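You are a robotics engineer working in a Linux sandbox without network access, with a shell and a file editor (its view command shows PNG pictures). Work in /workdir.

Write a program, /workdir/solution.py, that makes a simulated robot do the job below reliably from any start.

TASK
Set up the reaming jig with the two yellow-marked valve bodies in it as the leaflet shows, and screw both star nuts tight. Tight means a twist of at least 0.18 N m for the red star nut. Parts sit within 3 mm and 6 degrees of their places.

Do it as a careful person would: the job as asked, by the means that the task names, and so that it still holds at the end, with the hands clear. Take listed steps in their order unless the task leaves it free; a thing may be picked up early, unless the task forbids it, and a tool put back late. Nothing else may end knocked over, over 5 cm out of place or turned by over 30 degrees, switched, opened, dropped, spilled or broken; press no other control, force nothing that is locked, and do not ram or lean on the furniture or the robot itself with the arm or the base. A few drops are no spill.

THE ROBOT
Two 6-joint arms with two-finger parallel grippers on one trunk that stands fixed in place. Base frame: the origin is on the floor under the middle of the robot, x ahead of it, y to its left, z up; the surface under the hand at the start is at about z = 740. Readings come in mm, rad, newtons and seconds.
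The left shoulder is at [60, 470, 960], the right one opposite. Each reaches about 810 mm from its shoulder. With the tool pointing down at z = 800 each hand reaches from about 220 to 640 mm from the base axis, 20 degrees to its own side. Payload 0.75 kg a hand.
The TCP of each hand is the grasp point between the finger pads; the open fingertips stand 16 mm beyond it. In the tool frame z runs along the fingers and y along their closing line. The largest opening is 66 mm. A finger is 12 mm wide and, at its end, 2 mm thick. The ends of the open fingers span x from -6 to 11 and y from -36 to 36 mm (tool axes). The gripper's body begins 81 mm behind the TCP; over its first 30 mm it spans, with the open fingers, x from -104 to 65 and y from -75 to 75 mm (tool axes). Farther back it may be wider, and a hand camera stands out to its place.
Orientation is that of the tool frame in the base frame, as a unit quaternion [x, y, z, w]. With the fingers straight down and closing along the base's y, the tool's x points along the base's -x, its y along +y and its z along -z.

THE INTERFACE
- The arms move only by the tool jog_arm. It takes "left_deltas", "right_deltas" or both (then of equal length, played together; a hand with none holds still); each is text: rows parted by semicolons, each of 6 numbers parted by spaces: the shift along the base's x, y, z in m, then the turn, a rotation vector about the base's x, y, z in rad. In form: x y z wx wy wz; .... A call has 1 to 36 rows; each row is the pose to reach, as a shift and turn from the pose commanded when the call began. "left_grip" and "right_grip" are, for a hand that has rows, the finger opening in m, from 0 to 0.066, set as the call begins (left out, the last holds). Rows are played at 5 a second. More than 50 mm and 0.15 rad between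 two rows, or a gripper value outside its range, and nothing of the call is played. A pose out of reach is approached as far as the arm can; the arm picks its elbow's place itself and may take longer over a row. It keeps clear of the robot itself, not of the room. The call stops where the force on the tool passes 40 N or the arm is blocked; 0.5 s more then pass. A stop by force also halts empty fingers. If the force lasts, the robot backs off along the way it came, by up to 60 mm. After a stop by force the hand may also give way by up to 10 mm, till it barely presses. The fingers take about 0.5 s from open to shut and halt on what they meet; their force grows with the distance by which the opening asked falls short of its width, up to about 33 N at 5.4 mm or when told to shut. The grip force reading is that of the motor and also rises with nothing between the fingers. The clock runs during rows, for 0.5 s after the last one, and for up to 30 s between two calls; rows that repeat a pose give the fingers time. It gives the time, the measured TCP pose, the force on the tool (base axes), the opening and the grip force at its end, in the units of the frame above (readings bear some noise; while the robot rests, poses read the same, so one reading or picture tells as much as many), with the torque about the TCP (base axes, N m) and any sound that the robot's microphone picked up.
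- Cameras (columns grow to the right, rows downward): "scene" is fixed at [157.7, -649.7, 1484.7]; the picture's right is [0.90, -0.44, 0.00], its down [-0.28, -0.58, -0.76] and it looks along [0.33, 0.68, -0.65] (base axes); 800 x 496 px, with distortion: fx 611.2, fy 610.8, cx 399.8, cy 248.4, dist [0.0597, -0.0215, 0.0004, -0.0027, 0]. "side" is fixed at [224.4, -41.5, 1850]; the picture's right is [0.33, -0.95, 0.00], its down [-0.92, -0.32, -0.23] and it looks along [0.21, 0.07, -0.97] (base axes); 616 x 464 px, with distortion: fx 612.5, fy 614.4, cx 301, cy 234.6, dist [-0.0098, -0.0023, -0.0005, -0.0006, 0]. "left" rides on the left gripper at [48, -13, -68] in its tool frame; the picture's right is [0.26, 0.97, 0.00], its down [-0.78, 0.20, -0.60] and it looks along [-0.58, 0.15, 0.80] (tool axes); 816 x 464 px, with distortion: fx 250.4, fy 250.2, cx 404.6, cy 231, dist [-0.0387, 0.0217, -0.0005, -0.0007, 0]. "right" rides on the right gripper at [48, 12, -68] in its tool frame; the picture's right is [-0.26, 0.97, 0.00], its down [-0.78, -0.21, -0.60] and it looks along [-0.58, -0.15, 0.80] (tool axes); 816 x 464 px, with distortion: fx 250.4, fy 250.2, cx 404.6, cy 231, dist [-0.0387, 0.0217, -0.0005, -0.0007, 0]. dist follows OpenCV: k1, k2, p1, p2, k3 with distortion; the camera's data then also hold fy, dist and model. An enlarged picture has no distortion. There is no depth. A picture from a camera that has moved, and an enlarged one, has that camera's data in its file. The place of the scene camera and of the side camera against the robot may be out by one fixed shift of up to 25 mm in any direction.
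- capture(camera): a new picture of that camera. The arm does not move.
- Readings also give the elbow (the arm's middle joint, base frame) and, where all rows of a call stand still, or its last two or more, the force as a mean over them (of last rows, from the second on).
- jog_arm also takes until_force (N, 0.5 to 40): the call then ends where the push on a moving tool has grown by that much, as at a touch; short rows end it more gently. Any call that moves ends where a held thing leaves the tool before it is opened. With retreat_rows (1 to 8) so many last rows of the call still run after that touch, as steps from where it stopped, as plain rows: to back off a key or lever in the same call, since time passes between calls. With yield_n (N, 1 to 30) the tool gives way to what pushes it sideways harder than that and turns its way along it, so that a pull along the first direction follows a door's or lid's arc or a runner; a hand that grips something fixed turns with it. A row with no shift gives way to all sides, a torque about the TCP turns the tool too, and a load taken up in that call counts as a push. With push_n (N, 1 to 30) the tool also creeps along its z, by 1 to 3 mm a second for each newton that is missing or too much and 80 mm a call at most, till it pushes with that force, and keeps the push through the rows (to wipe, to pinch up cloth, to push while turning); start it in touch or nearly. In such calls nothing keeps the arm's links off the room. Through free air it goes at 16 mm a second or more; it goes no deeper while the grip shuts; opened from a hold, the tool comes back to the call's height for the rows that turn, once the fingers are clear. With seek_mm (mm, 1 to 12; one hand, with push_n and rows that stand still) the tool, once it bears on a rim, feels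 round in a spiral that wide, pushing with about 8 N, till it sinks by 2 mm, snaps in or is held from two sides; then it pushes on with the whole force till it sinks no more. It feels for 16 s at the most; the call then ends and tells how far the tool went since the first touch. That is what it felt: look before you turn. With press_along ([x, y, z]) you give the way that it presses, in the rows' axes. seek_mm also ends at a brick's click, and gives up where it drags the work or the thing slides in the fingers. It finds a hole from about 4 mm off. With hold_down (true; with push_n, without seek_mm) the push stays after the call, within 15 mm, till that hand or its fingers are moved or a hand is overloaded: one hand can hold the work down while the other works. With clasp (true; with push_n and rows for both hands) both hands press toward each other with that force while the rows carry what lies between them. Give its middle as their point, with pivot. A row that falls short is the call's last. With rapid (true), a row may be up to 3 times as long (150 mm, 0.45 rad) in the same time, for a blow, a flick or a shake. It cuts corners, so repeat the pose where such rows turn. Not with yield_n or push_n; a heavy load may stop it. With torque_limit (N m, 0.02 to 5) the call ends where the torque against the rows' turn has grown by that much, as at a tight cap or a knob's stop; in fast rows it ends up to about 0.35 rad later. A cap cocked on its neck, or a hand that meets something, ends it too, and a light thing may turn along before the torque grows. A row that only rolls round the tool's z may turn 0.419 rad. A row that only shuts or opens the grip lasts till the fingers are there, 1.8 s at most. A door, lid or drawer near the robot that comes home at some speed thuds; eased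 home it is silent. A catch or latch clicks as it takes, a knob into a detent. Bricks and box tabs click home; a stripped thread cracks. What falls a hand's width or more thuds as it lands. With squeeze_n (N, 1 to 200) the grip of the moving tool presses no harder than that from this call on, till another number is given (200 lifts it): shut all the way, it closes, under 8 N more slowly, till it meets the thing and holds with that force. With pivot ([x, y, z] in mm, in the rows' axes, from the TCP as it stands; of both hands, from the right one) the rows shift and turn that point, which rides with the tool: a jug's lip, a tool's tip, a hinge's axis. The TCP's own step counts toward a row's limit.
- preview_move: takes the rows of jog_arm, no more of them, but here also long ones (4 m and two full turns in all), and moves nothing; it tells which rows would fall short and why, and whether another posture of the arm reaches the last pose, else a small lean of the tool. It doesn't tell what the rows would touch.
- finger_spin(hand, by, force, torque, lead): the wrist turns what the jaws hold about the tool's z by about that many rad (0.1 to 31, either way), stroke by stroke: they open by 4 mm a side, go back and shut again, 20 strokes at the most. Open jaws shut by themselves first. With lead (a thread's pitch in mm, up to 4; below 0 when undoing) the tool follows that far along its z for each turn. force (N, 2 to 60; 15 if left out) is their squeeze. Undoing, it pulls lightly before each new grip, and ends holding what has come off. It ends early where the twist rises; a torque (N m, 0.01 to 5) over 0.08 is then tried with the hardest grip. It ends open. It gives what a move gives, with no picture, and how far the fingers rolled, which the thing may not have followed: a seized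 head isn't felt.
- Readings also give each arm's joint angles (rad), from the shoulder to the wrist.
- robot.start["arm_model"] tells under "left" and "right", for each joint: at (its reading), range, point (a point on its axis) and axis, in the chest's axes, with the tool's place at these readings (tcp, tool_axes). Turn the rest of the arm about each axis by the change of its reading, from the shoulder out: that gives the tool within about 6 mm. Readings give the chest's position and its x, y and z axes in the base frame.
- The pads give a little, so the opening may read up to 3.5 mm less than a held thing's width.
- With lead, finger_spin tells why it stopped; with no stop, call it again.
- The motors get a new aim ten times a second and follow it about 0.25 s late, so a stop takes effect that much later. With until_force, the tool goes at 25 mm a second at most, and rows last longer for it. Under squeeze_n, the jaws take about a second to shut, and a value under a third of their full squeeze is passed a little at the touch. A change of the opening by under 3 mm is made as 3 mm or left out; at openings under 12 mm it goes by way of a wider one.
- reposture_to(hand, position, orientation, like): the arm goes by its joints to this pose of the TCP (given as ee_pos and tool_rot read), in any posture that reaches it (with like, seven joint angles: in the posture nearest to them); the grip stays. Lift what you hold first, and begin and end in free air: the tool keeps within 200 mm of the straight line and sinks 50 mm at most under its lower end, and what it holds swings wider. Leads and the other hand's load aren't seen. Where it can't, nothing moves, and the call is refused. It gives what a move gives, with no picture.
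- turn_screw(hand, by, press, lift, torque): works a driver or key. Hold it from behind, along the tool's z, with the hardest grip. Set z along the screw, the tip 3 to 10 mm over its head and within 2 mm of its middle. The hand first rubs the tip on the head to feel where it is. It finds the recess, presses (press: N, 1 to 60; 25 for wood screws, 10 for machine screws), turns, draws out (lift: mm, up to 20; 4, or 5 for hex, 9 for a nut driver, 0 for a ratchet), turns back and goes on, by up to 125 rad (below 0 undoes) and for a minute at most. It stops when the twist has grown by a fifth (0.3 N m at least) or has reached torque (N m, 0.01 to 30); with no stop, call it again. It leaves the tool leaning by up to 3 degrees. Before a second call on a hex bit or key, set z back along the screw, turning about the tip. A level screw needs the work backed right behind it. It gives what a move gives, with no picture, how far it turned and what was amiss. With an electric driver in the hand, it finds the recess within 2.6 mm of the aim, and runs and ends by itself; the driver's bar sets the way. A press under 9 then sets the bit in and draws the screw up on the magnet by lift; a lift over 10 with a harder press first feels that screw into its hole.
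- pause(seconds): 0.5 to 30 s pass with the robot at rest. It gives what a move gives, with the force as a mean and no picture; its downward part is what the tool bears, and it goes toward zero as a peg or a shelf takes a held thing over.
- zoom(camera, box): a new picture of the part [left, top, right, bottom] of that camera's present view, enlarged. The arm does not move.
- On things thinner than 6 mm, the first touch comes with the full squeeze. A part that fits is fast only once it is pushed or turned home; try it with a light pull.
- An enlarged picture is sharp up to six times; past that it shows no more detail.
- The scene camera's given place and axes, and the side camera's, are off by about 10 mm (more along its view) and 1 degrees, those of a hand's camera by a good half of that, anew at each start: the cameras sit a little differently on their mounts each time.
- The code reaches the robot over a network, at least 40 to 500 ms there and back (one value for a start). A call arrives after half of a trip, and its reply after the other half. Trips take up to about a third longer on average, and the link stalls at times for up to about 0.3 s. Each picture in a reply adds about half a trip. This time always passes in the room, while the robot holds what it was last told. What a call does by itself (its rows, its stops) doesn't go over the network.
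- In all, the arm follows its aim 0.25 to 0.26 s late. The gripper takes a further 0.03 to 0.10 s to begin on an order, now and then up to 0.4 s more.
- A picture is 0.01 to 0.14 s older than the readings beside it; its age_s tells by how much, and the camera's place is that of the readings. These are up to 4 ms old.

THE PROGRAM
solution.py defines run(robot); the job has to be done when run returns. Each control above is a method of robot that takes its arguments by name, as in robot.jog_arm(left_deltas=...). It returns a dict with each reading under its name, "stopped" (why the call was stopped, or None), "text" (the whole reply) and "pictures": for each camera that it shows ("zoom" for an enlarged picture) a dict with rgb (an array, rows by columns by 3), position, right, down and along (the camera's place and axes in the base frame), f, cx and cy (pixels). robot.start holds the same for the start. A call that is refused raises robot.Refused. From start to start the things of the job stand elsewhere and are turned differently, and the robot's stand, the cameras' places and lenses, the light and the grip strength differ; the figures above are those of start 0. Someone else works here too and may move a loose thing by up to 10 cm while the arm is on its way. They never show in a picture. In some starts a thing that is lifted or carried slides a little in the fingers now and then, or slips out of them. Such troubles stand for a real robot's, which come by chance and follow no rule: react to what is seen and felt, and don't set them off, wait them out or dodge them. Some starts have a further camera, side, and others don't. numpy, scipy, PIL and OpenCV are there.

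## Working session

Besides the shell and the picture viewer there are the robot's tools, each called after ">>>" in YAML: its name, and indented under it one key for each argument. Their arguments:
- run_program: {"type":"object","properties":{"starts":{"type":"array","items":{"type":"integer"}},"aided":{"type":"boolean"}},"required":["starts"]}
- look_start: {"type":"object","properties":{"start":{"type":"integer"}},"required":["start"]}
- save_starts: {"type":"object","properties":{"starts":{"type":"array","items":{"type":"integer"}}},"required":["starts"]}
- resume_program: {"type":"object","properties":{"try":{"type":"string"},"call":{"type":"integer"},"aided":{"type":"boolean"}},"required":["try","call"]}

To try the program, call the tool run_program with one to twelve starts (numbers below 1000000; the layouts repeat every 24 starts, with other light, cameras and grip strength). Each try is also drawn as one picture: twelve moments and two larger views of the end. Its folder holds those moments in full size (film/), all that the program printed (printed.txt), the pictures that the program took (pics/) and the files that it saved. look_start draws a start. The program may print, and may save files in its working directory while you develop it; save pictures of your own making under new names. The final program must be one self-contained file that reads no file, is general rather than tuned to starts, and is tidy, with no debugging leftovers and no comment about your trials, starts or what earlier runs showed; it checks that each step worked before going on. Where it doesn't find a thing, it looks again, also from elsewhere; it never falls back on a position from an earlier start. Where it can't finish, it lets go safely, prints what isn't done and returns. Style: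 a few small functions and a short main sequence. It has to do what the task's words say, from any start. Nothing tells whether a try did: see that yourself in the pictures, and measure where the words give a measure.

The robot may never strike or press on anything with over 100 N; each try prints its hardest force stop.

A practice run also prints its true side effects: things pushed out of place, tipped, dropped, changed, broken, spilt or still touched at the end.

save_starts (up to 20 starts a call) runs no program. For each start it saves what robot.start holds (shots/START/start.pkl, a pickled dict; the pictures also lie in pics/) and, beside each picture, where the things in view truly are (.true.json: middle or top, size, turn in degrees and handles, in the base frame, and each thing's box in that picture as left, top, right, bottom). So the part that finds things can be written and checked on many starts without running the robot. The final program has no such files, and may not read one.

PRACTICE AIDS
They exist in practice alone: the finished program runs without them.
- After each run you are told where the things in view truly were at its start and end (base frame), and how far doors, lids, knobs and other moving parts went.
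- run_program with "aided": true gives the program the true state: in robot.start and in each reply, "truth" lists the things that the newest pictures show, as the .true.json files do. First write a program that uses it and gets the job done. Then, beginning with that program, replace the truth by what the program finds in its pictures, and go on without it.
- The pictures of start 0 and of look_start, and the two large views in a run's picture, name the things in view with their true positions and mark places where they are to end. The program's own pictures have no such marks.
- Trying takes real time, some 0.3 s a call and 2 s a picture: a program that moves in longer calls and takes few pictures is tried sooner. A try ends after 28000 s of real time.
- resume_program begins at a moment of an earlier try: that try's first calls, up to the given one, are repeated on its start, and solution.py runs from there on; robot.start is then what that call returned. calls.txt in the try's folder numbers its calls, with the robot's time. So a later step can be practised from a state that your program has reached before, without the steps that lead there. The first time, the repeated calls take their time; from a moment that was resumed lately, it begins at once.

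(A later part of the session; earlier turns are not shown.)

```bash
cd /workdir; cat src/d_see.py src/f_plan.py
```

```text
from c_arm import *  #dev


# ---------------------------------------------------------------- finding things

def colours(view):
    """Sorts the pixels by how they differ from the green mat."""
    tone = np.log(cv2.GaussianBlur(view.rgb.astype(np.float32), (0, 0), .7) + 10)
    hue = np.dstack([tone[..., 0] - tone[..., 1], tone[..., 2] - tone[..., 1], tone[..., 1]])
    green = (hue[..., 0] < -.15) & (hue[..., 1] < .03) & (view.rgb[..., 1] > 45)
    red, blue, light = np.moveaxis(hue - (np.median(hue[green], 0) if green.any() else (-.28, -.12, 4.9)), 2, 0)
    masks = {'mat': (np.hypot(red, blue) < .09) & (light > -.8), 'blue': (blue > .28) & (red < 0),
             'red': (red > .55) & (blue > -.08), 'brass': (blue < -.06) & (red > .1)}
    grey = ~np.any(list(masks.values()), 0)
    steel = grey & (light > -.65)
    return dict(masks, black=grey & (light < -.4), steel=steel, metal=steel | masks['brass'])


def camera(view):
    return view.arm.tool(view.q) @ view.arm.mount


def in_view(view, things):
    """The hand and the things as shapes with their poses before the camera."""
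    back = inv(camera(view))
    return [(view.hand, inv(view.arm.mount))] + [(thing.kind.shape, back @ thing.place) for thing in things]


def grown(mask, pixels):
    return cv2.dilate(mask.view(np.uint8), np.ones((2 * pixels + 1,) * 2, np.uint8)) > 0


def covered(view, shapes, grow):
    return grown(np.any([view.outline(shape, T) for shape, T in shapes], 0), grow)


def find_mount(views):
    """Where the camera sits on the hand, from the outlines of the fingers."""
    prior = spread(6, 6, 6, .012, .012, .012)
    told, fits = inv(views[0].arm.mount), []
    for view, x, y in product(views[:2], (-6, 0, 6), (-6, 0, 6)):
        fits.append(view.fit(view.hand, told, prior, (20, 8, 4), image=view.tones[..., 1].clip(0, 150), start=told @ flat(x, y)))
    start = max(fits, key=lambda fit: fit[1])[0]
    fits = [view.fit(view.hand, told, prior, (4, 2), start=start) for view in views]
    good = [untwist(inv(start) @ T) for T, share, _ in fits if share > .7]
    if not good:
        raise Trouble('the fingers do not show in the picture')
    return inv(start @ twist(np.median(good, 0)))


def blobs(mask, hidden, neck=3):
    """The separate patches of a mask, with their holes filled."""
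    mask = cv2.morphologyEx((mask & ~hidden).astype(np.uint8), cv2.MORPH_CLOSE, np.ones((3, 3), np.uint8))
    mask = cv2.morphologyEx(mask, cv2.MORPH_OPEN, np.ones((neck, neck), np.uint8))
    for contour in cv2.findContours(mask, cv2.RETR_EXTERNAL, cv2.CHAIN_APPROX_SIMPLE)[0]:
        if cv2.contourArea(contour) > 40:
            yield (cv2.drawContours(np.zeros_like(mask), [contour], 0, 1, -1) > 0) & ~hidden


def centre_of(mask):
    m = cv2.moments(mask.view(np.uint8), True)
    return np.array([m['m10'], m['m01']]) / max(m['m00'], 1)


def spot_of(view, mask, level):
    """The point at a height that shows in the middle of a patch."""
    eye = camera(view)
    ray = eye[:3, :3] @ view.ray(centre_of(mask))
    return eye[:3, 3] + ray * (level - eye[2, 3]) / min(ray[2], -.05)


def match(view, kind, rest, blob, hidden):
    """Lays a thing on the table so that its outline covers a patch. Gives how well it does, the pose and the share in view."""
    eye, area = camera(view), np.count_nonzero(blob)
    back, level = inv(eye), TABLE + apply(rest, kind.middle)[2]

    def trial(x, y, yaw):
        place = flat(x, y, TABLE, yaw) @ rest
        mask = view.outline(kind.shape, back @ place) & ~hidden
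        both = np.count_nonzero(mask & blob)
        return both / (area + np.count_nonzero(mask) - both), place, mask, np.array([x, y, yaw])

    def centred(yaw):
        tried = trial(*target[:2], yaw)
        return trial(*(2 * target - spot_of(view, tried[2], level))[:2], yaw) if tried[0] > .1 else tried

    target = spot_of(view, blob, level)
    size = area * (apply(back, target)[2] / view.focal[0] / kind.radius) ** 2
    if not .25 < size < 8 or norm(target[:2] - eye[:2, 3]) > 2.2 * (eye[2, 3] - TABLE):
        return 0., None, 0.
    period = kind.period if rest[2, 2] > .99 else 2 * PI
    best = max(map(centred, np.arange(0, period + 1e-6, PI / 9)), key=lambda tried: tried[0])
    steps = np.diag([kind.radius / 12, kind.radius / 12, .15 * (period > 0)])
    for step in (2 * steps, steps, steps / 2, steps / 4, steps / 8) if best[0] > .3 else ():
        for move in (*step, *-step):
            while (tried := trial(*best[3] + turn(0, 0, best[3][2]) @ move))[0] > best[0]:
                best = tried
    whole = np.count_nonzero(view.outline(kind.shape, back @ best[1]))
    shown = view.inside(view.pixels(apply(back @ best[1], kind.corners))).mean()
    return best[0], best[1], shown * np.count_nonzero(best[2]) / max(whole, 1)


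def fit_thing(view, kind, T, prior, reaches, others, start=None):
    """Fits a thing's edges, a star nut's with its lobes in several positions. Gives the share found and the pose."""
    fits = []
    for R in [spin(0, 0, k * PI / 14) for k in range(4 if kind is NUT else 1)]:
        turned = adjoint(R.T) @ prior @ adjoint(R.T).T + spread(0, 0, 0, 0, 0, .1 * (kind is NUT))
        fit, share, _ = view.fit(kind.shape, T @ R, turned, reaches, others, start=None if start is None else start @ R, faint=2.5)
        fits.append((share, kind.turned(fit, T)))
    return max(fits, key=lambda fit: fit[0])


def refine(view, kind, place, others, slack=3., sink=2., lean=.008):
    """Fits a standing thing's edges. Gives its pose and the share of edges found."""
    eye = camera(view)
    T = inv(eye) @ place
    level = adjoint(inv(place) @ pose(apply(place, kind.middle)))
    prior = level @ spread(slack, slack, sink, lean, lean, slack / 20 if kind.period or place[2, 2] < .9 else 1e-4) @ level.T
    reach = min(12, max(3, slack * view.focal[0] / norm(T[:3, 3])))
    share, T = fit_thing(view, kind, T, prior, (reach, max(reach / 2, 2), 2), others)
    return eye @ T, share


def sightings(view, masks, kinds, known):
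    """The things of these kinds that lie on the mat in a picture, apart from the known ones."""
    others, found = in_view(view, known), []
    hidden, back = covered(view, others, 3), inv(camera(view))
    for colour in ('blue', 'red', 'brass', 'black', 'metal'):
        for blob in blobs(masks[colour], hidden):
            # Glare turns brass white, but never all of it.
            sort = colour if colour != 'metal' else 'brass' if masks['brass'][blob].mean() > .04 else 'steel'
            fits = [(*match(view, kind, kind.rests[0], blob, hidden), kind) for kind in kinds if kind.colour == sort]
            overlap, place, _, kind = max((fit for fit in fits if fit[2] > .55), key=lambda fit: fit[0], default=(0,) * 4)
            if overlap < .62:
                continue
            place, share = refine(view, kind, place, others)
            around = view.outline(kind.shape, back @ place, 6) & ~view.outline(kind.shape, back @ place, 2)
            free = np.count_nonzero(around & ~hidden) / (np.count_nonzero(around) + 1)
            if share > .45 and free > (.85 if kind is WASHER else .3) and masks['mat'][around & ~hidden].mean() > .6:
                found.append(Thing(kind, place, norm(apply(back, place[:3, 3])) / overlap ** 2 / free))
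                hidden = hidden | view.outline(kind.shape, back @ place, 1)
    return found


class Sight:
    """A patch in a picture that may be a thing, lying in whatever way."""

    def __init__(self, view, blob, hidden, others):
        self.view, self.blob, self.hidden, self.others, self.eye = view, blob, hidden, others, camera(view)

    @cached_property
    def edges(self):
        """For eight directions, how strong an edge runs that way through each pixel."""
        x, y = (cv2.Sobel(self.view.tones, cv2.CV_32F, *order) / 8 for order in ((1, 0), (0, 1)))
        power = np.array([((y * math.cos(a) - x * math.sin(a)) ** 2).mean(2) for a in np.arange(8) * PI / 8])
        return np.sqrt(power) * (power / (power + np.roll(power, 4, 0) + 1e-6)) ** 3 * ~self.hidden

    def trace(self, kind, place):
        """The directions, rows and columns of a thing's edges."""
        T = inv(self.eye) @ place
        points, ways = self.view.visible(kind.shape, T, ())
        uv = self.view.pixels(apply(T, points))
        du, dv = (self.view.pixels(apply(T, points + ways)) - uv).T
        return np.round(np.arctan2(dv, du) * 8 / PI).astype(int) % 8, *uv.round().astype(int).T[::-1]

    def seek(self, kind, place):
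        """Moves a thing's edges about over the picture's. Gives the best agreement and the pixel of its middle then."""
        k, v, u = (a[:, None, None] for a in self.trace(kind, place))
        steps, (width, height) = np.arange(-12, 13), self.view.size
        found = self.edges[k, (v + steps[:, None]).clip(0, height - 1), (u + steps).clip(0, width - 1)]
        scores = cv2.GaussianBlur((found / (found + 8)).sum(0) / (len(k) + 5), (0, 0), .7)
        _, best, _, shift = cv2.minMaxLoc(scores)
        return best, self.view.pixels(apply(inv(self.eye) @ place, kind.middle)) + shift - 12

    def explained(self, kind, place):
        """The share of the patch's edges that a thing's edges account for."""
        drawn, inside = np.zeros(self.edges.shape, bool), grown(self.blob, 3)
        drawn[self.trace(kind, place)] = True
        near = np.array([grown(drawn[k] | drawn[k - 1] | drawn[k - 7], 2)[inside] for k in range(8)])
        strength = self.edges[:, inside] ** 1.5
        return (strength * near).sum() / strength.sum()

    def cover(self, kind, place):
        """How well a thing's outline agrees with the patch. Steel mirrors the mat, so its patch may lack parts."""
        mask = self.view.outline(kind.shape, inv(self.eye) @ place) & ~self.hidden
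        lacking = (.4 if kind.colour == 'steel' else 1) * np.count_nonzero(mask & ~self.blob)
        return np.count_nonzero(mask & self.blob) / (np.count_nonzero(self.blob) + lacking)


def crossing(sights, pixels, level=None):
    """The point nearest to the rays through a pixel of each picture, at a given height or at any."""
    rays = [unit(sight.eye[:3, :3] @ sight.view.ray(pixel)) for sight, pixel in zip(sights, pixels)]
    weights = [np.eye(3) - np.outer(ray, ray) for ray in rays] + [spread(.001, .001, 100 if level else .001)]
    origins = [sight.eye[:3, 3] for sight in sights] + [np.array([0, 0, level or TABLE])]
    return np.linalg.solve(sum(weights), sum(W @ origin for W, origin in zip(weights, origins)))


def guess_poses(kind, sights, turns, resting):
    """Of these turns of a thing, the few that suit the pictures best, each at its best place."""
    guesses, centres = [], [centre_of(sight.blob) for sight in sights]
    for R in turns:
        level = TABLE - ((kind.corners - kind.middle) @ R[2]).min() if resting else None
        place = pose(crossing(sights, centres, level), R) @ pose(-kind.middle)
        scores, pixels = zip(*(sight.seek(kind, place) for sight in sights))
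        guesses.append((sum(scores), pose(crossing(sights, pixels, level), R) @ pose(-kind.middle)))
    return [(place, resting) for _, place in sorted(guesses, key=lambda guess: guess[0])[-(4 if resting else 8):]]


def pose_from(kind, sights):
    """How a thing lies, from its patches in several pictures. Gives how well that fits, and the pose."""
    guesses, results = guess_poses(kind, sights, Rotation.random(500, random_state=1).as_matrix(), False), []
    for rest in kind.rests:
        yaws = np.arange(0, (kind.period if abs(rest[2, 2]) > .9 else 2 * PI) + .01, PI / 18)
        guesses += guess_poses(kind, sights, [turn(0, 0, yaw) @ rest[:3, :3] for yaw in yaws], True)
    matches = [match(sight.view, kind, kind.rests[0], sight.blob, sight.hidden) for sight in sights]
    for place, resting in guesses + [(place, True) for overlap, place, _ in matches if overlap > .5]:
        fits = [refine(sight.view, kind, place, sight.others, lean=.008 if resting else .1) for sight in sights]
        place = max(fits, key=lambda fit: fit[1])[0]
        fits = [refine(sight.view, kind, place, sight.others, 1.5) for sight in sights]
        merits = [(share, sight.explained(kind, seen), sight.cover(kind, seen)) for sight, (seen, share) in zip(sights, fits)]
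        results.append((np.mean(merits) + .04 * resting, place))
        dev.guesses.append((results[-1][0], np.mean(merits, 0), place, resting))  #dev
    return max(results, key=lambda result: result[0])


def calibrate(view, jig, shape, others, reach=8, start=None):
    """Fits the jig's edges and teaches the arm by them. Gives the jig's pose as the hand reckons it, or None."""
    arm = view.arm
    J, prior = arm.uncertainty(view.q, jig)
    expected = inv(camera(view)) @ jig
    fits = [view.fit(shape, expected, prior, (reach, reach / 2, 4, 2), others, start=start)]
    if 0 < fits[0][1] < .7:
        fits += [view.fit(shape, expected, prior, (wide, wide / 2, 4, 2), others, start=start) for wide in (2 * reach, 3 * reach)]
    T, share, posterior = max(fits, key=lambda fit: fit[1])
    shift = -untwist(inv(expected) @ T)
    log('   cal', share, shift[:3], np.degrees(shift[3:]), shift @ inv(prior) @ shift) if share else 0  #dev
    if share < .5 or shift @ inv(prior) @ shift > 60:
        return None
    arm.learn(J, prior, shift, posterior)
    return camera(view) @ T


def find_jig(views):
    """The picture that shows the jig best and the jig's pose before that camera, or None."""
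    fits = []
    for view in views:
        hand = in_view(view, [])
        hidden = covered(view, hand, 3)
        for blob in blobs(colours(view)['steel'], hidden, 9):
            overlap, place, shown = match(view, JIG, JIG.rests[0], blob, hidden)
            for yaw, wide in product((0, PI), (1, 2)) if overlap > .6 and shown > .55 else ():
                T = inv(camera(view)) @ place @ flat(0, 0, 0, yaw)
                prior = wide ** 2 * spread(10, 10, 10, .04, .04, .04)
                T, share, _ = view.fit(JIG.shape, T, prior, (12 * wide, 8 * wide, 6, 4, 2), hand)
                fits.append((share * overlap ** .5, view, T))
    score, view, T = max(fits, key=lambda fit: fit[0], default=(0, None, None))
    log('  jig score', score)  #dev
    return (view, T) if score > .55 else None
from d_see import *  #dev


# ---------------------------------------------------------------- choosing grasps and ways

LEANS = np.radians([0] + [k * lean for lean in (8, 16, 23, 30, 37, 41, 45, 50, 55, 67, 80, 90, 127, 135, 143) for k in (1, -1)] + [180])
PAD = np.array([PAD_X, 0, TIP - 3])
TAKING_PLAY, PUTTING_PLAY, EXTRA_MOVE = 14., 6., 2.5
Move = namedtuple('Move', 'source target arm width grasp take put cost')


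@lru_cache
def grasps(kind):
    """The ways to hold a thing: the tool's poses in the thing's frame, and the widths there."""
    tools = [tool_pose((0, 0, height + 3 * math.cos(lean) + 5 * abs(math.sin(lean))), yaw, lean) @ pose(-PAD)
             for (yaw, _, height), lean in product(kind.holds, LEANS)]
    return np.array(tools), np.repeat([width for _, width, _ in kind.holds], len(LEANS))


@lru_cache
def variants(kind, askew):
    """For each grasp, the tool's poses that give it and their extra costs.

    They differ by the thing's symmetry; askew, also by small turns that the thing follows as the fingers shut.
    """
    roll = 13 * DEG if kind.holds[0][2] > 5 else 5 * DEG
    tweaks = list(product((0, roll, -roll), (0, .33, -.33) if kind is VEE else (0,))) if askew else [(0, 0)]
    turns = np.array([spin(0, 0, 2 * PI * k / kind.turns) for k in range(kind.turns)])
    tools = [turns[:, None] @ spin(0, 0, skew) @ grasps(kind)[0] @ pose(PAD) @ pose((0, 0, -9 * abs(r)), turn(r, 0, 0)) @ pose(-PAD)
             for r, skew in tweaks]
    return np.concatenate(tools).swapaxes(0, 1), np.repeat([1.5 * (r != 0) + 2.5 * (skew != 0) for r, skew in tweaks], kind.turns)


def room(arm, tool, gap, points, ceiling=25.):
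    """How far the hand stays from the table and from the points."""
    fingers, palm, back = finger_shape(round(gap)), palm_shape(arm.side), inv(tool)
    tips = apply(tool, np.concatenate(fingers.corners[::2]))[:, 2].min()
    lowest = apply(tool, np.concatenate(palm.corners + fingers.corners[1::2]))[:, 2].min()
    points = points[points[:, 2] > min(tips - 1, lowest - ceiling)]
    inside = apply(back, points)
    return min(fingers.distance(inside[points[:, 2] > tips - 1], ceiling), palm.distance(inside, ceiling + 4) - 4,
               lowest - TABLE - 4, ceiling if tips > TABLE - 2.5 else -1)


def strain(arm, tools, rise):
    """How awkward it is for the arm to work at each of these tool poses and straight above it."""
    costs, fair = np.full(tools.shape[:-2], np.inf), (np.abs(tools[..., 2, 1]) < .4) & (tools[..., 2, 2] < 0)
    if fair.any():
        tools = tools[fair]
        low, high = arm.solve(tools), arm.solve(raised(tools, rise))
        margin = np.minimum(np.minimum(low, high) - LOWEST, HIGHEST - np.maximum(low, high))
        sight = tools[:, 2, :3] @ unit(PAD - arm.mount[:3, 3])
        cost = (np.arccos(-tools[:, 2, 2].clip(-1, 1)) / (45 * DEG)) ** 2 + (np.maximum(0., sight + .75) / .35) ** 2
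        cost += (np.maximum(1 - margin / .35, 0) ** 2).sum(1) * 1.5 + (low[:, 5] / 4) ** 2
        possible = (margin.min(1) > 0) & (np.abs(low - high).max(1) < .6) & arm.aloft(tools, 15) & arm.aloft(tools @ pose((0, 0, -20)), 5)
        costs[fair] = np.where(possible, cost, np.inf)
    return costs


class Station:
    """A place where a thing is taken or put down, with the cost of each arm's grasps there.

    The costs start as the arm's strain alone; what tight room adds is worked out as it is needed.
    """

    def __init__(self, bench, kind, place, points, entry, play=TAKING_PLAY, seat=None, thing=None):
        self.arms, self.kind, self.place, self.play, self.seat, self.thing = bench.arms, kind, place, play, seat, thing
        self.entry, self.rise = entry, max(22., entry + 14)
        self.points = points[norm(points[:, :2] - place[:2, 3], axis=1) < 280]
        self.own = apply(place, kind.shape.skin())
        tools, extra = variants(kind, thing is not None)
        self.tools, extra = place @ tools, extra + 3 * (place[2, 2] < .9)
        self.costs = np.concatenate([strain(arm, self.tools, self.rise) + extra + bench.grudge(arm, self.tools) for arm in self.arms])
        self.least, self.checked = self.costs.min(1), np.zeros(self.costs.shape, bool)

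    def choice(self, k):
        """The arm, the grasp's number and the tool's pose of a row's cheapest variant."""
        side, index = divmod(k, len(self.tools))
        return self.arms[side], index, self.tools[index, self.costs[k].argmin()]

    def confirm(self, k):
        """Whether a row's cost is final; if not, works out more of it."""
        (arm, index, tool), best = self.choice(k), self.costs[k].argmin()
        if self.checked[k, best]:
            return True
        space = 12. if palm_shape(arm.side).distance(apply(inv(tool), self.own), 6) > 5 else 0.
        for height in (0, self.rise / 2):
            space = space > .5 and room(arm, raised(tool, height), grasps(self.kind)[1][index] + self.play, self.points, space)
        self.costs[k, best] += (6 / (space + .5)) ** 2 - .23 if space > .5 else np.inf
        self.least[k], self.checked[k, best] = self.costs[k].min(), True
        return False

    def ease(self):
        """The cost of the best of all grasps here."""
        while self.least.min() < np.inf and not self.confirm(self.least.argmin()):
            pass
        return self.least.min()


def cheapest_chain(sources, stops, seat, direct):
    """By the costs as they stand: the legs from a source by way of stops to a seat, as (from, to, row)."""
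    stations = [seat, *stops]
    table = np.array([station.least for station in stations])
    ahead = np.r_[0, np.full(len(stops), np.inf)]
    for _ in range(3):
        ahead[1:] = (table[1:] + (table + ahead[:, None]).min(0)).min(1) + EXTRA_MOVE
    table += ahead[:, None]
    choices = table if direct else np.r_[np.full_like(table[:1], np.inf), table[1:]]
    here, legs = min(sources, key=lambda source: (source.least + choices.min(0)).min()), []
    while here is not seat:
        total = choices + here.least
        if total.min() == np.inf:
            return []
        i, k = np.unravel_index(total.argmin(), total.shape)
        legs.append((here, stations[i], k))
        here, choices = stations[i], table
    return legs


def route(sources, stops, seat, direct=True):
    """The first move on the cheapest way from one of the sources to a seat, with the cost of the whole way; or None."""
    while True:
        legs = cheapest_chain(sources, stops, seat, direct)
        if not legs:
            return None
        if all(station.confirm(k) for *ends, k in legs for station in ends):
            source, target, k = legs[0]
            (arm, index, take), put = source.choice(k), target.choice(k)[2]
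            turned = source.costs[k].argmin() % source.kind.turns
            cost = sum(a.least[row] + b.least[row] + EXTRA_MOVE for a, b, row in legs) - EXTRA_MOVE
            return Move(source, target, arm, grasps(source.kind)[1][index], variants(source.kind, False)[0][index, turned], take, put, cost)
```

```bash
cd /workdir; cat src/g_bench.py
```

```text
from f_plan import *  #dev


# ---------------------------------------------------------------- the bench

SURVEY = [(290, 420, 1040, -15, -5), (470, 400, 1040, -15, 3), (540, 300, 1050, -15, 12), (500, 130, 1040, -15, 15),
          (470, 170, 1010, -75, 8), (380, 120, 1030, -20, 0), (290, 100, 1030, -15, -5)]
SURVEY_CHANGES = [(0, 0), (40, -25), (-30, 20)]
LOOSE = [FULL_RACK, VEE, VALVE, BRIDGE, BUSH, WASHER, NUT]


class Bench:
    """The two arms, and what they have seen of the table."""

    def __init__(self, robot):
        self.arms = tuple(Arm(robot, name) for name in SIDES)
        self.arms[0].partner, self.arms[1].partner = self.arms[::-1]
        self.jig, self.things, self.failures = None, [], []
        self.last, self.fallen, self.upset, self.swings = np.array([450., 0, TABLE]), None, set(), [0, .6, -.6]
        self.cells = np.stack(np.meshgrid(np.arange(200., 1000, 10), np.arange(-850., 850, 10), [TABLE], indexing='ij'), -1)[:, :, 0]
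        self.bare, self.taken, self.pale = np.zeros((3, *self.cells.shape[:2]))

    def loose(self, kind=None):
        return [thing for thing in self.things if thing.seat is None and kind in (None, thing.kind)]

    def built(self, kind=None):
        return [thing for thing in self.things if thing.seat is not None and kind in (None, thing.kind)]

    def complete(self, kind):
        return len(self.loose(kind) + self.built(kind)) >= len(kind.seats)

    def holes(self, kind):
        """The seats and rack holes for a kind that are not known to be filled."""
        places = [self.jig.place @ seat for seat in kind.seats]
        places += [rack.place @ hole for rack in self.loose(RACK) for hole in RACK_HOLES if kind is PILLAR]
        return [place for place in places
                if all(norm(thing.place[:3, 3] - place[:3, 3]) > 15 for thing in self.things if thing.kind is kind)]

    def on_table(self, point):
        return (np.abs(apply(inv(self.jig.place), point))[:2] < (600, 380)).all()

    def on_jig(self, point):
        return (np.abs(apply(inv(self.jig.place), point))[:2] < (150, 50)).all()

    def grudge(self, arm, tools):
        """An extra cost for tool poses like those at which an arm has failed."""
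        return sum(3. * (norm(tools[..., :3, 3] - T[:3, 3], axis=-1) < 25) * ((tools * T)[..., :3, :3].sum((-1, -2)) > 2.9)
                   for failed, T in self.failures if failed is arm)

    def carried(self, view):
        return [Thing(view.arm.held.kind, view.arm.tool(view.q) @ view.arm.grasp)] if view.arm.held else []

    def others(self, view, *things):
        """What may hide these things in a picture."""
        return in_view(view, [t for t in (self.jig, *self.things, *self.carried(view)) if t not in things])

    def walls(self):
        """Points round whatever large things stand behind the jig; the white leaflet leans back."""
        blocked = (self.taken > 0) & (self.bare == 0) & (self.cells[..., 0] > self.jig.place[0, 3] + 50)
        blocked = cv2.morphologyEx(blocked.astype(np.uint8), cv2.MORPH_OPEN, np.ones((5, 5), np.uint8))
        rim = blocked > cv2.erode(blocked, np.ones((5, 5), np.uint8))
        lean = .52 * (cv2.blur(self.pale * blocked, (7, 7)) > .4 * cv2.blur(self.taken * blocked, (7, 7)))[rim]
        return np.concatenate([self.cells[rim] + np.outer(lean, (height, 0, 0)) + (0, 0, height) for height in range(0, 261, 10)])

    def points(self, without=None):
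        """Points on all that the hand must keep off."""
        things = [thing for thing in (self.jig, *self.things) if thing is not without]
        return np.concatenate([self.walls()] + [apply(thing.place, thing.kind.shape.skin()) for thing in things])

    def note(self, view):
        """Brings the loose things up to date with a picture."""
        masks, back = colours(view), inv(camera(view))
        known = [self.jig, *self.built(), *self.carried(view)]
        hidden = covered(view, in_view(view, known), 3)
        for thing in self.loose():
            whole = view.outline(thing.kind.shape, back @ thing.place)
            shown = whole & ~hidden
            if shown.sum() > max(40, .6 * whole.sum()) and view.inside(view.pixels(apply(back, thing.middle)), 8):
                if masks['mat'][shown].mean() > .85:
                    log('  gone', thing.kind.name, thing.place)  #dev
                    self.things.remove(thing)
                elif masks[thing.kind.colour][shown].mean() > .7 and thing.doubt < 1.3 * norm(apply(back, thing.middle)):
                    known += [thing] * (thing.kind not in (RACK, PILLAR))
        for new in sightings(view, masks, [kind for kind in LOOSE if kind not in self.upset], known):
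            if new.kind is not FULL_RACK:
                self.enter(new)
            elif self.enter(Thing(RACK, new.place, new.doubt)):
                for hole in RACK_HOLES:
                    place, share = refine(view, PILLAR, new.place @ hole, in_view(view, known), 1.5, 1.)
                    if share > .45:
                        self.enter(Thing(PILLAR, place, new.doubt))

    def chart(self, view):
        """Counts for each cell of the table how often it showed bare mat, something else, and something pale."""
        masks, hidden = colours(view), covered(view, self.others(view), 4)
        seen = apply(inv(camera(view)), self.cells)
        uv = view.pixels(seen)
        ok = view.inside(uv) & (norm(seen, axis=2) < 2.2 * np.minimum(seen[..., 2], camera(view)[2, 3] - TABLE))
        u, v = (uv * ok[..., None]).round().astype(int).transpose(2, 0, 1)
        self.bare += ok & ~hidden[v, u] & (cv2.erode(masks['mat'].view(np.uint8), np.ones((3, 3), np.uint8)) > 0)[v, u]
        self.taken += ok & ~hidden[v, u] & ~masks['mat'][v, u]
        self.pale += ok & ~hidden[v, u] & masks['steel'][v, u]

    def enter(self, new):
        """Takes a sighting into the list of things, unless a better one or a much larger thing holds its place."""
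        rivals = [thing for thing in self.loose()
                  if thing.kind is new.kind is RACK or thing.overlaps(new) and {thing.kind, new.kind} != {RACK, PILLAR}]
        if not self.on_table(new.middle) or any(thing.doubt * new.kind.radius < new.doubt * thing.kind.radius for thing in rivals):
            return False
        same = next((thing for thing in rivals if thing.kind is new.kind), None)
        self.things = [thing for thing in self.things if thing is same or thing not in rivals]
        if same:
            same.place, same.doubt = new.kind.turned(new.place, same.place), new.doubt
        else:
            log('  new', new.kind.name, new.place, new.doubt, [t.kind.name for t in rivals])  #dev
            self.things.append(new)
        return True

    def align(self, view, reach=8):
        """Calibrates an arm on the jig with the pillars and the bridge that are in it."""
        firm, shape = self.built(PILLAR) + self.built(BRIDGE), Shape().add(JIG.shape, np.eye(4))
        for thing in firm:
            shape.add(thing.kind.shape, thing.seat)
        return calibrate(view, self.jig.place, shape, self.others(view, self.jig, *firm), reach)

    def look(self, arm):
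        """Takes a picture and learns from it. view.jig is the jig as the hand now reckons it, if it shows."""
        view = arm.look()
        view.jig = self.align(view)
        self.note(view)
        self.chart(view)
        return view

    def clear(self, arm, q, points, gap):
        """Whether the hand and its load can travel at these joint angles."""
        tool = raised(arm.tool(q), -15)
        near = points[norm(points[:, :2] - tool[:2, 3], axis=1) < 260]
        if arm.held:
            kind, place = arm.held.kind, tool @ arm.grasp
            if apply(place, kind.corners)[:, 2].min() < TABLE + 10 or kind.shape.distance(apply(inv(place), near), 10) < 8:
                return False
        return (arm.held or tool[2, 3] > TABLE + 65) and room(arm, tool, gap, near, 10) > 8 and arm.aloft(tool)

    def travel(self, arm, goal, opening=None):
        """Takes a hand to a tool pose; the other hand makes way first."""
        if norm(arm.partner.tool()[:3, 3] - arm.partner.parking[:3, 3]) > 60:
            self.travel_alone(arm.partner, arm.partner.parking)
        self.travel_alone(arm, goal, opening)

    def travel_alone(self, arm, goal, opening=None):
        """Takes a hand up, across no higher than the things below it require, and down."""
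        points, gap = self.points(), max(arm.gap, opening or 0)

        def least_level(q):
            for level in np.arange(min(arm.tool(q)[2, 3], 1090), 1100, 15):
                if self.clear(arm, arm.lifted(q, level), points, gap):
                    return level
            raise Trouble('no free way')

        def column(q, level):
            foot = arm.tool(q)[2, 3]
            return [arm.lifted(q, z) for z in np.linspace(foot, level, math.ceil(abs(level - foot) / 30) + 1)]

        way = [arm.q, *arm.pace(arm.q, arm.solve(goal), 20)]
        steps = np.arange(len(way))
        levels = ([least_level(q) for q in way] - 14 * (np.abs(steps - steps[:, None]) - 2).clip(0)).max(1)
        up, down = column(way[0], levels[0])[1:], column(way[-1], levels[-1])[-2::-1]
        if up and (opening is not None or arm.adrift):
            arm.follow(up, 30)
            up = []
        if arm.adrift:
            with suppress(Trouble):
                arm.repose(arm.q - arm.give(arm.q)[0])
        arm.follow(up + [arm.lifted(q, level) for q, level in zip(way, levels)][1:], opening=opening, touching=True)
        arm.follow(down or way[-1:], 25, hold=2)

    def calibrate(self, arm):
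        """Looks the table over from high up until the jig shows, and calibrates the arm on it."""
        views = []
        for shift, swing in SURVEY_CHANGES:
            for x, y, z, yaw, lean in SURVEY:
                tool = tool_pose((x + shift, y * arm.side, z), (yaw + swing) * DEG * arm.side, lean * DEG)
                arm.follow([np.clip(arm.solve(tool), LOWEST - .15, HIGHEST)], hold=2)
                views.append(arm.look())
            arm.follow([arm.solve(arm.parking)])
            arm.mount = find_mount(views)
            found = find_jig(views)
            if found:
                break
        else:
            raise Trouble('the jig was not found')
        best, T = found
        if self.jig is None:
            seen = camera(best) @ T
            self.jig = Thing(JIG, flat(*seen[:2, 3], TABLE + PLATE, math.atan2(seen[1, 0], seen[0, 0])))
            log('jig', self.jig.place)  #dev
        calibrate(best, self.jig.place, JIG.shape, in_view(best, []), 4, T)
        for view in sorted(views, key=lambda view: norm(view.q - best.q))[1:]:
            self.align(view, 16)
        log(arm.name, np.degrees(arm.errors[:6]), arm.errors[6:12])  #dev
        return views

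    def survey(self):
        for arm in self.arms:
            arm.repose(arm.solve(raised(arm.parking, 30)))
        views = [view for arm in self.arms for view in self.calibrate(arm)]
        for step, view in product((self.note, self.chart), views):
            step(view)
        for kind in STEPS:
            self.search(kind)

    def look_at(self, spot, swing, slant, distance):
        """Looks at a spot with the nearer hand, slanting from above and turned from its outward direction."""
        arm, points = self.arms[int(spot[1] < 0)], self.points()
        outward = math.atan2(spot[1] - 470 * arm.side, spot[0] - 60) + swing
        eye = apply(flat(*spot, outward), distance * np.array([-math.sin(slant), 0, math.cos(slant)]))
        tool = tool_pose(eye, outward, slant - 18 * DEG) @ pose(-arm.mount[:3, 3])
        for rise in range(0, 200, 15):
            q = np.clip(arm.solve(raised(tool, rise), .8), LOWEST, HIGHEST)
            if self.clear(arm, q, points, 66.):
                self.travel(arm, arm.tool(q), 66.)
                return self.look(arm)
        raise Trouble('no place to look from')

    def strangers(self, view, kind):
        """The patches of a kind's colour and size, on the mat or the jig, that no known thing accounts for."""
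        masks, back = colours(view), inv(camera(view))
        under = [thing for thing in (self.jig, *self.built(BRIDGE)) if thing.kind.colour != kind.colour]
        others = self.others(view, *under)
        hidden, mask = covered(view, others, 3), masks[kind.colour]
        if kind.colour == 'brass':
            mask = mask | masks['metal'] & ~view.outline(JIG.shape, back @ self.jig.place, 3)
        ground = masks['mat'] | covered(view, in_view(view, under), 2)
        for blob in blobs(mask, hidden, 5):
            spot, around = spot_of(view, blob, TABLE + 20), grown(blob, 7) & ~grown(blob, 3) & ~hidden
            size = np.count_nonzero(blob) * (apply(back, spot)[2] / view.focal[0] / kind.radius) ** 2
            apart = np.count_nonzero(ground & around) > .65 * np.count_nonzero(around) + 10
            if .2 < size < 8 and apart and self.on_table(spot) and masks[kind.colour][blob].mean() > .04:
                yield spot, Sight(view, blob, hidden, others)

    def check_holes(self, view, kind):
        """Takes in the steel things that stand in holes, where their colour does not set them off."""
        for hole in self.holes(kind) if kind.colour == 'steel' else ():
            seen = apply(inv(camera(view)) @ hole, kind.middle)
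            if norm(seen) < 330 and view.inside(view.pixels(seen), 30) and not self.complete(kind):
                place, share = refine(view, kind, hole, self.others(view), 1.5, 1.)
                log('NOTE hole', hole, share, norm(seen))  #dev
                if share > .6:
                    self.things.append(Thing(kind, place, norm(seen)))

    def examine(self, kind, spot):
        """Looks at a spot from three sides, and takes in the thing that lies there in whatever way."""
        sights = []
        for swing in (0, .9, -.9):
            with suppress(Trouble):
                view = self.look_at(spot, swing, 42 * DEG, 220)
                dev.snap(view, self, 'examine')  #dev
                near = [sight for place, sight in self.strangers(view, kind) if norm(place - spot) < 25 + kind.radius]
                sights += sorted(near, key=lambda sight: -np.count_nonzero(sight.blob))[:1]
            if not sights:
                return
        score, place = pose_from(kind, sights) if len(sights) > 1 else (0, None)
        log('NOTE examined', len(sights), score, place, None if place is None else place[2, :3], dev.truth(kind, place))  #dev
        if score > .6:
            self.things.append(Thing(kind, place))
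            dev.snap(sights[-1].view, self, 'found')  #dev

    def lose(self, thing):
        """Forgets where a thing is. From now on, those of its kind are not taken to stand upright."""
        self.things = [other for other in self.things if other is not thing]
        self.last, self.fallen = thing.middle, thing.kind
        self.upset |= {thing.kind} - {BRIDGE, WASHER}

    def search(self, kind):
        """Looks for the missing things of a kind, first where one was last and then all over the table."""
        jig, near, examined = self.jig.place[:3, 3], np.r_[self.last[:2], TABLE], []
        spots = [(near, 0, 280), (near, .8, 330), (near, -.8, 330)]
        spots += [(jig + (x, y, -PLATE), self.swings[0], 350) for y in np.array([110, 330, -110, -330]) * math.copysign(1, near[1])
                  for x in (-130, 110)]
        for spot, swing, distance in spots:
            if self.complete(kind):
                break
            with suppress(Trouble):
                view = self.look_at(np.maximum(spot, (330, -700, 0)), swing, 22 * DEG, distance)
                dev.snap(view, self, 'search')  #dev
                self.check_holes(view, kind)
                for place in sorted((place for place, _ in self.strangers(view, kind)), key=lambda place: norm(place - near))[:2]:
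                    if not self.complete(kind) and all(norm(place - other) > 20 for other in examined):
                        examined.append(place)
                        self.examine(kind, place)
        else:
            self.swings = np.roll(self.swings, 1)
            self.upset -= {kind} if self.fallen is None else set()
        self.fallen = None
```

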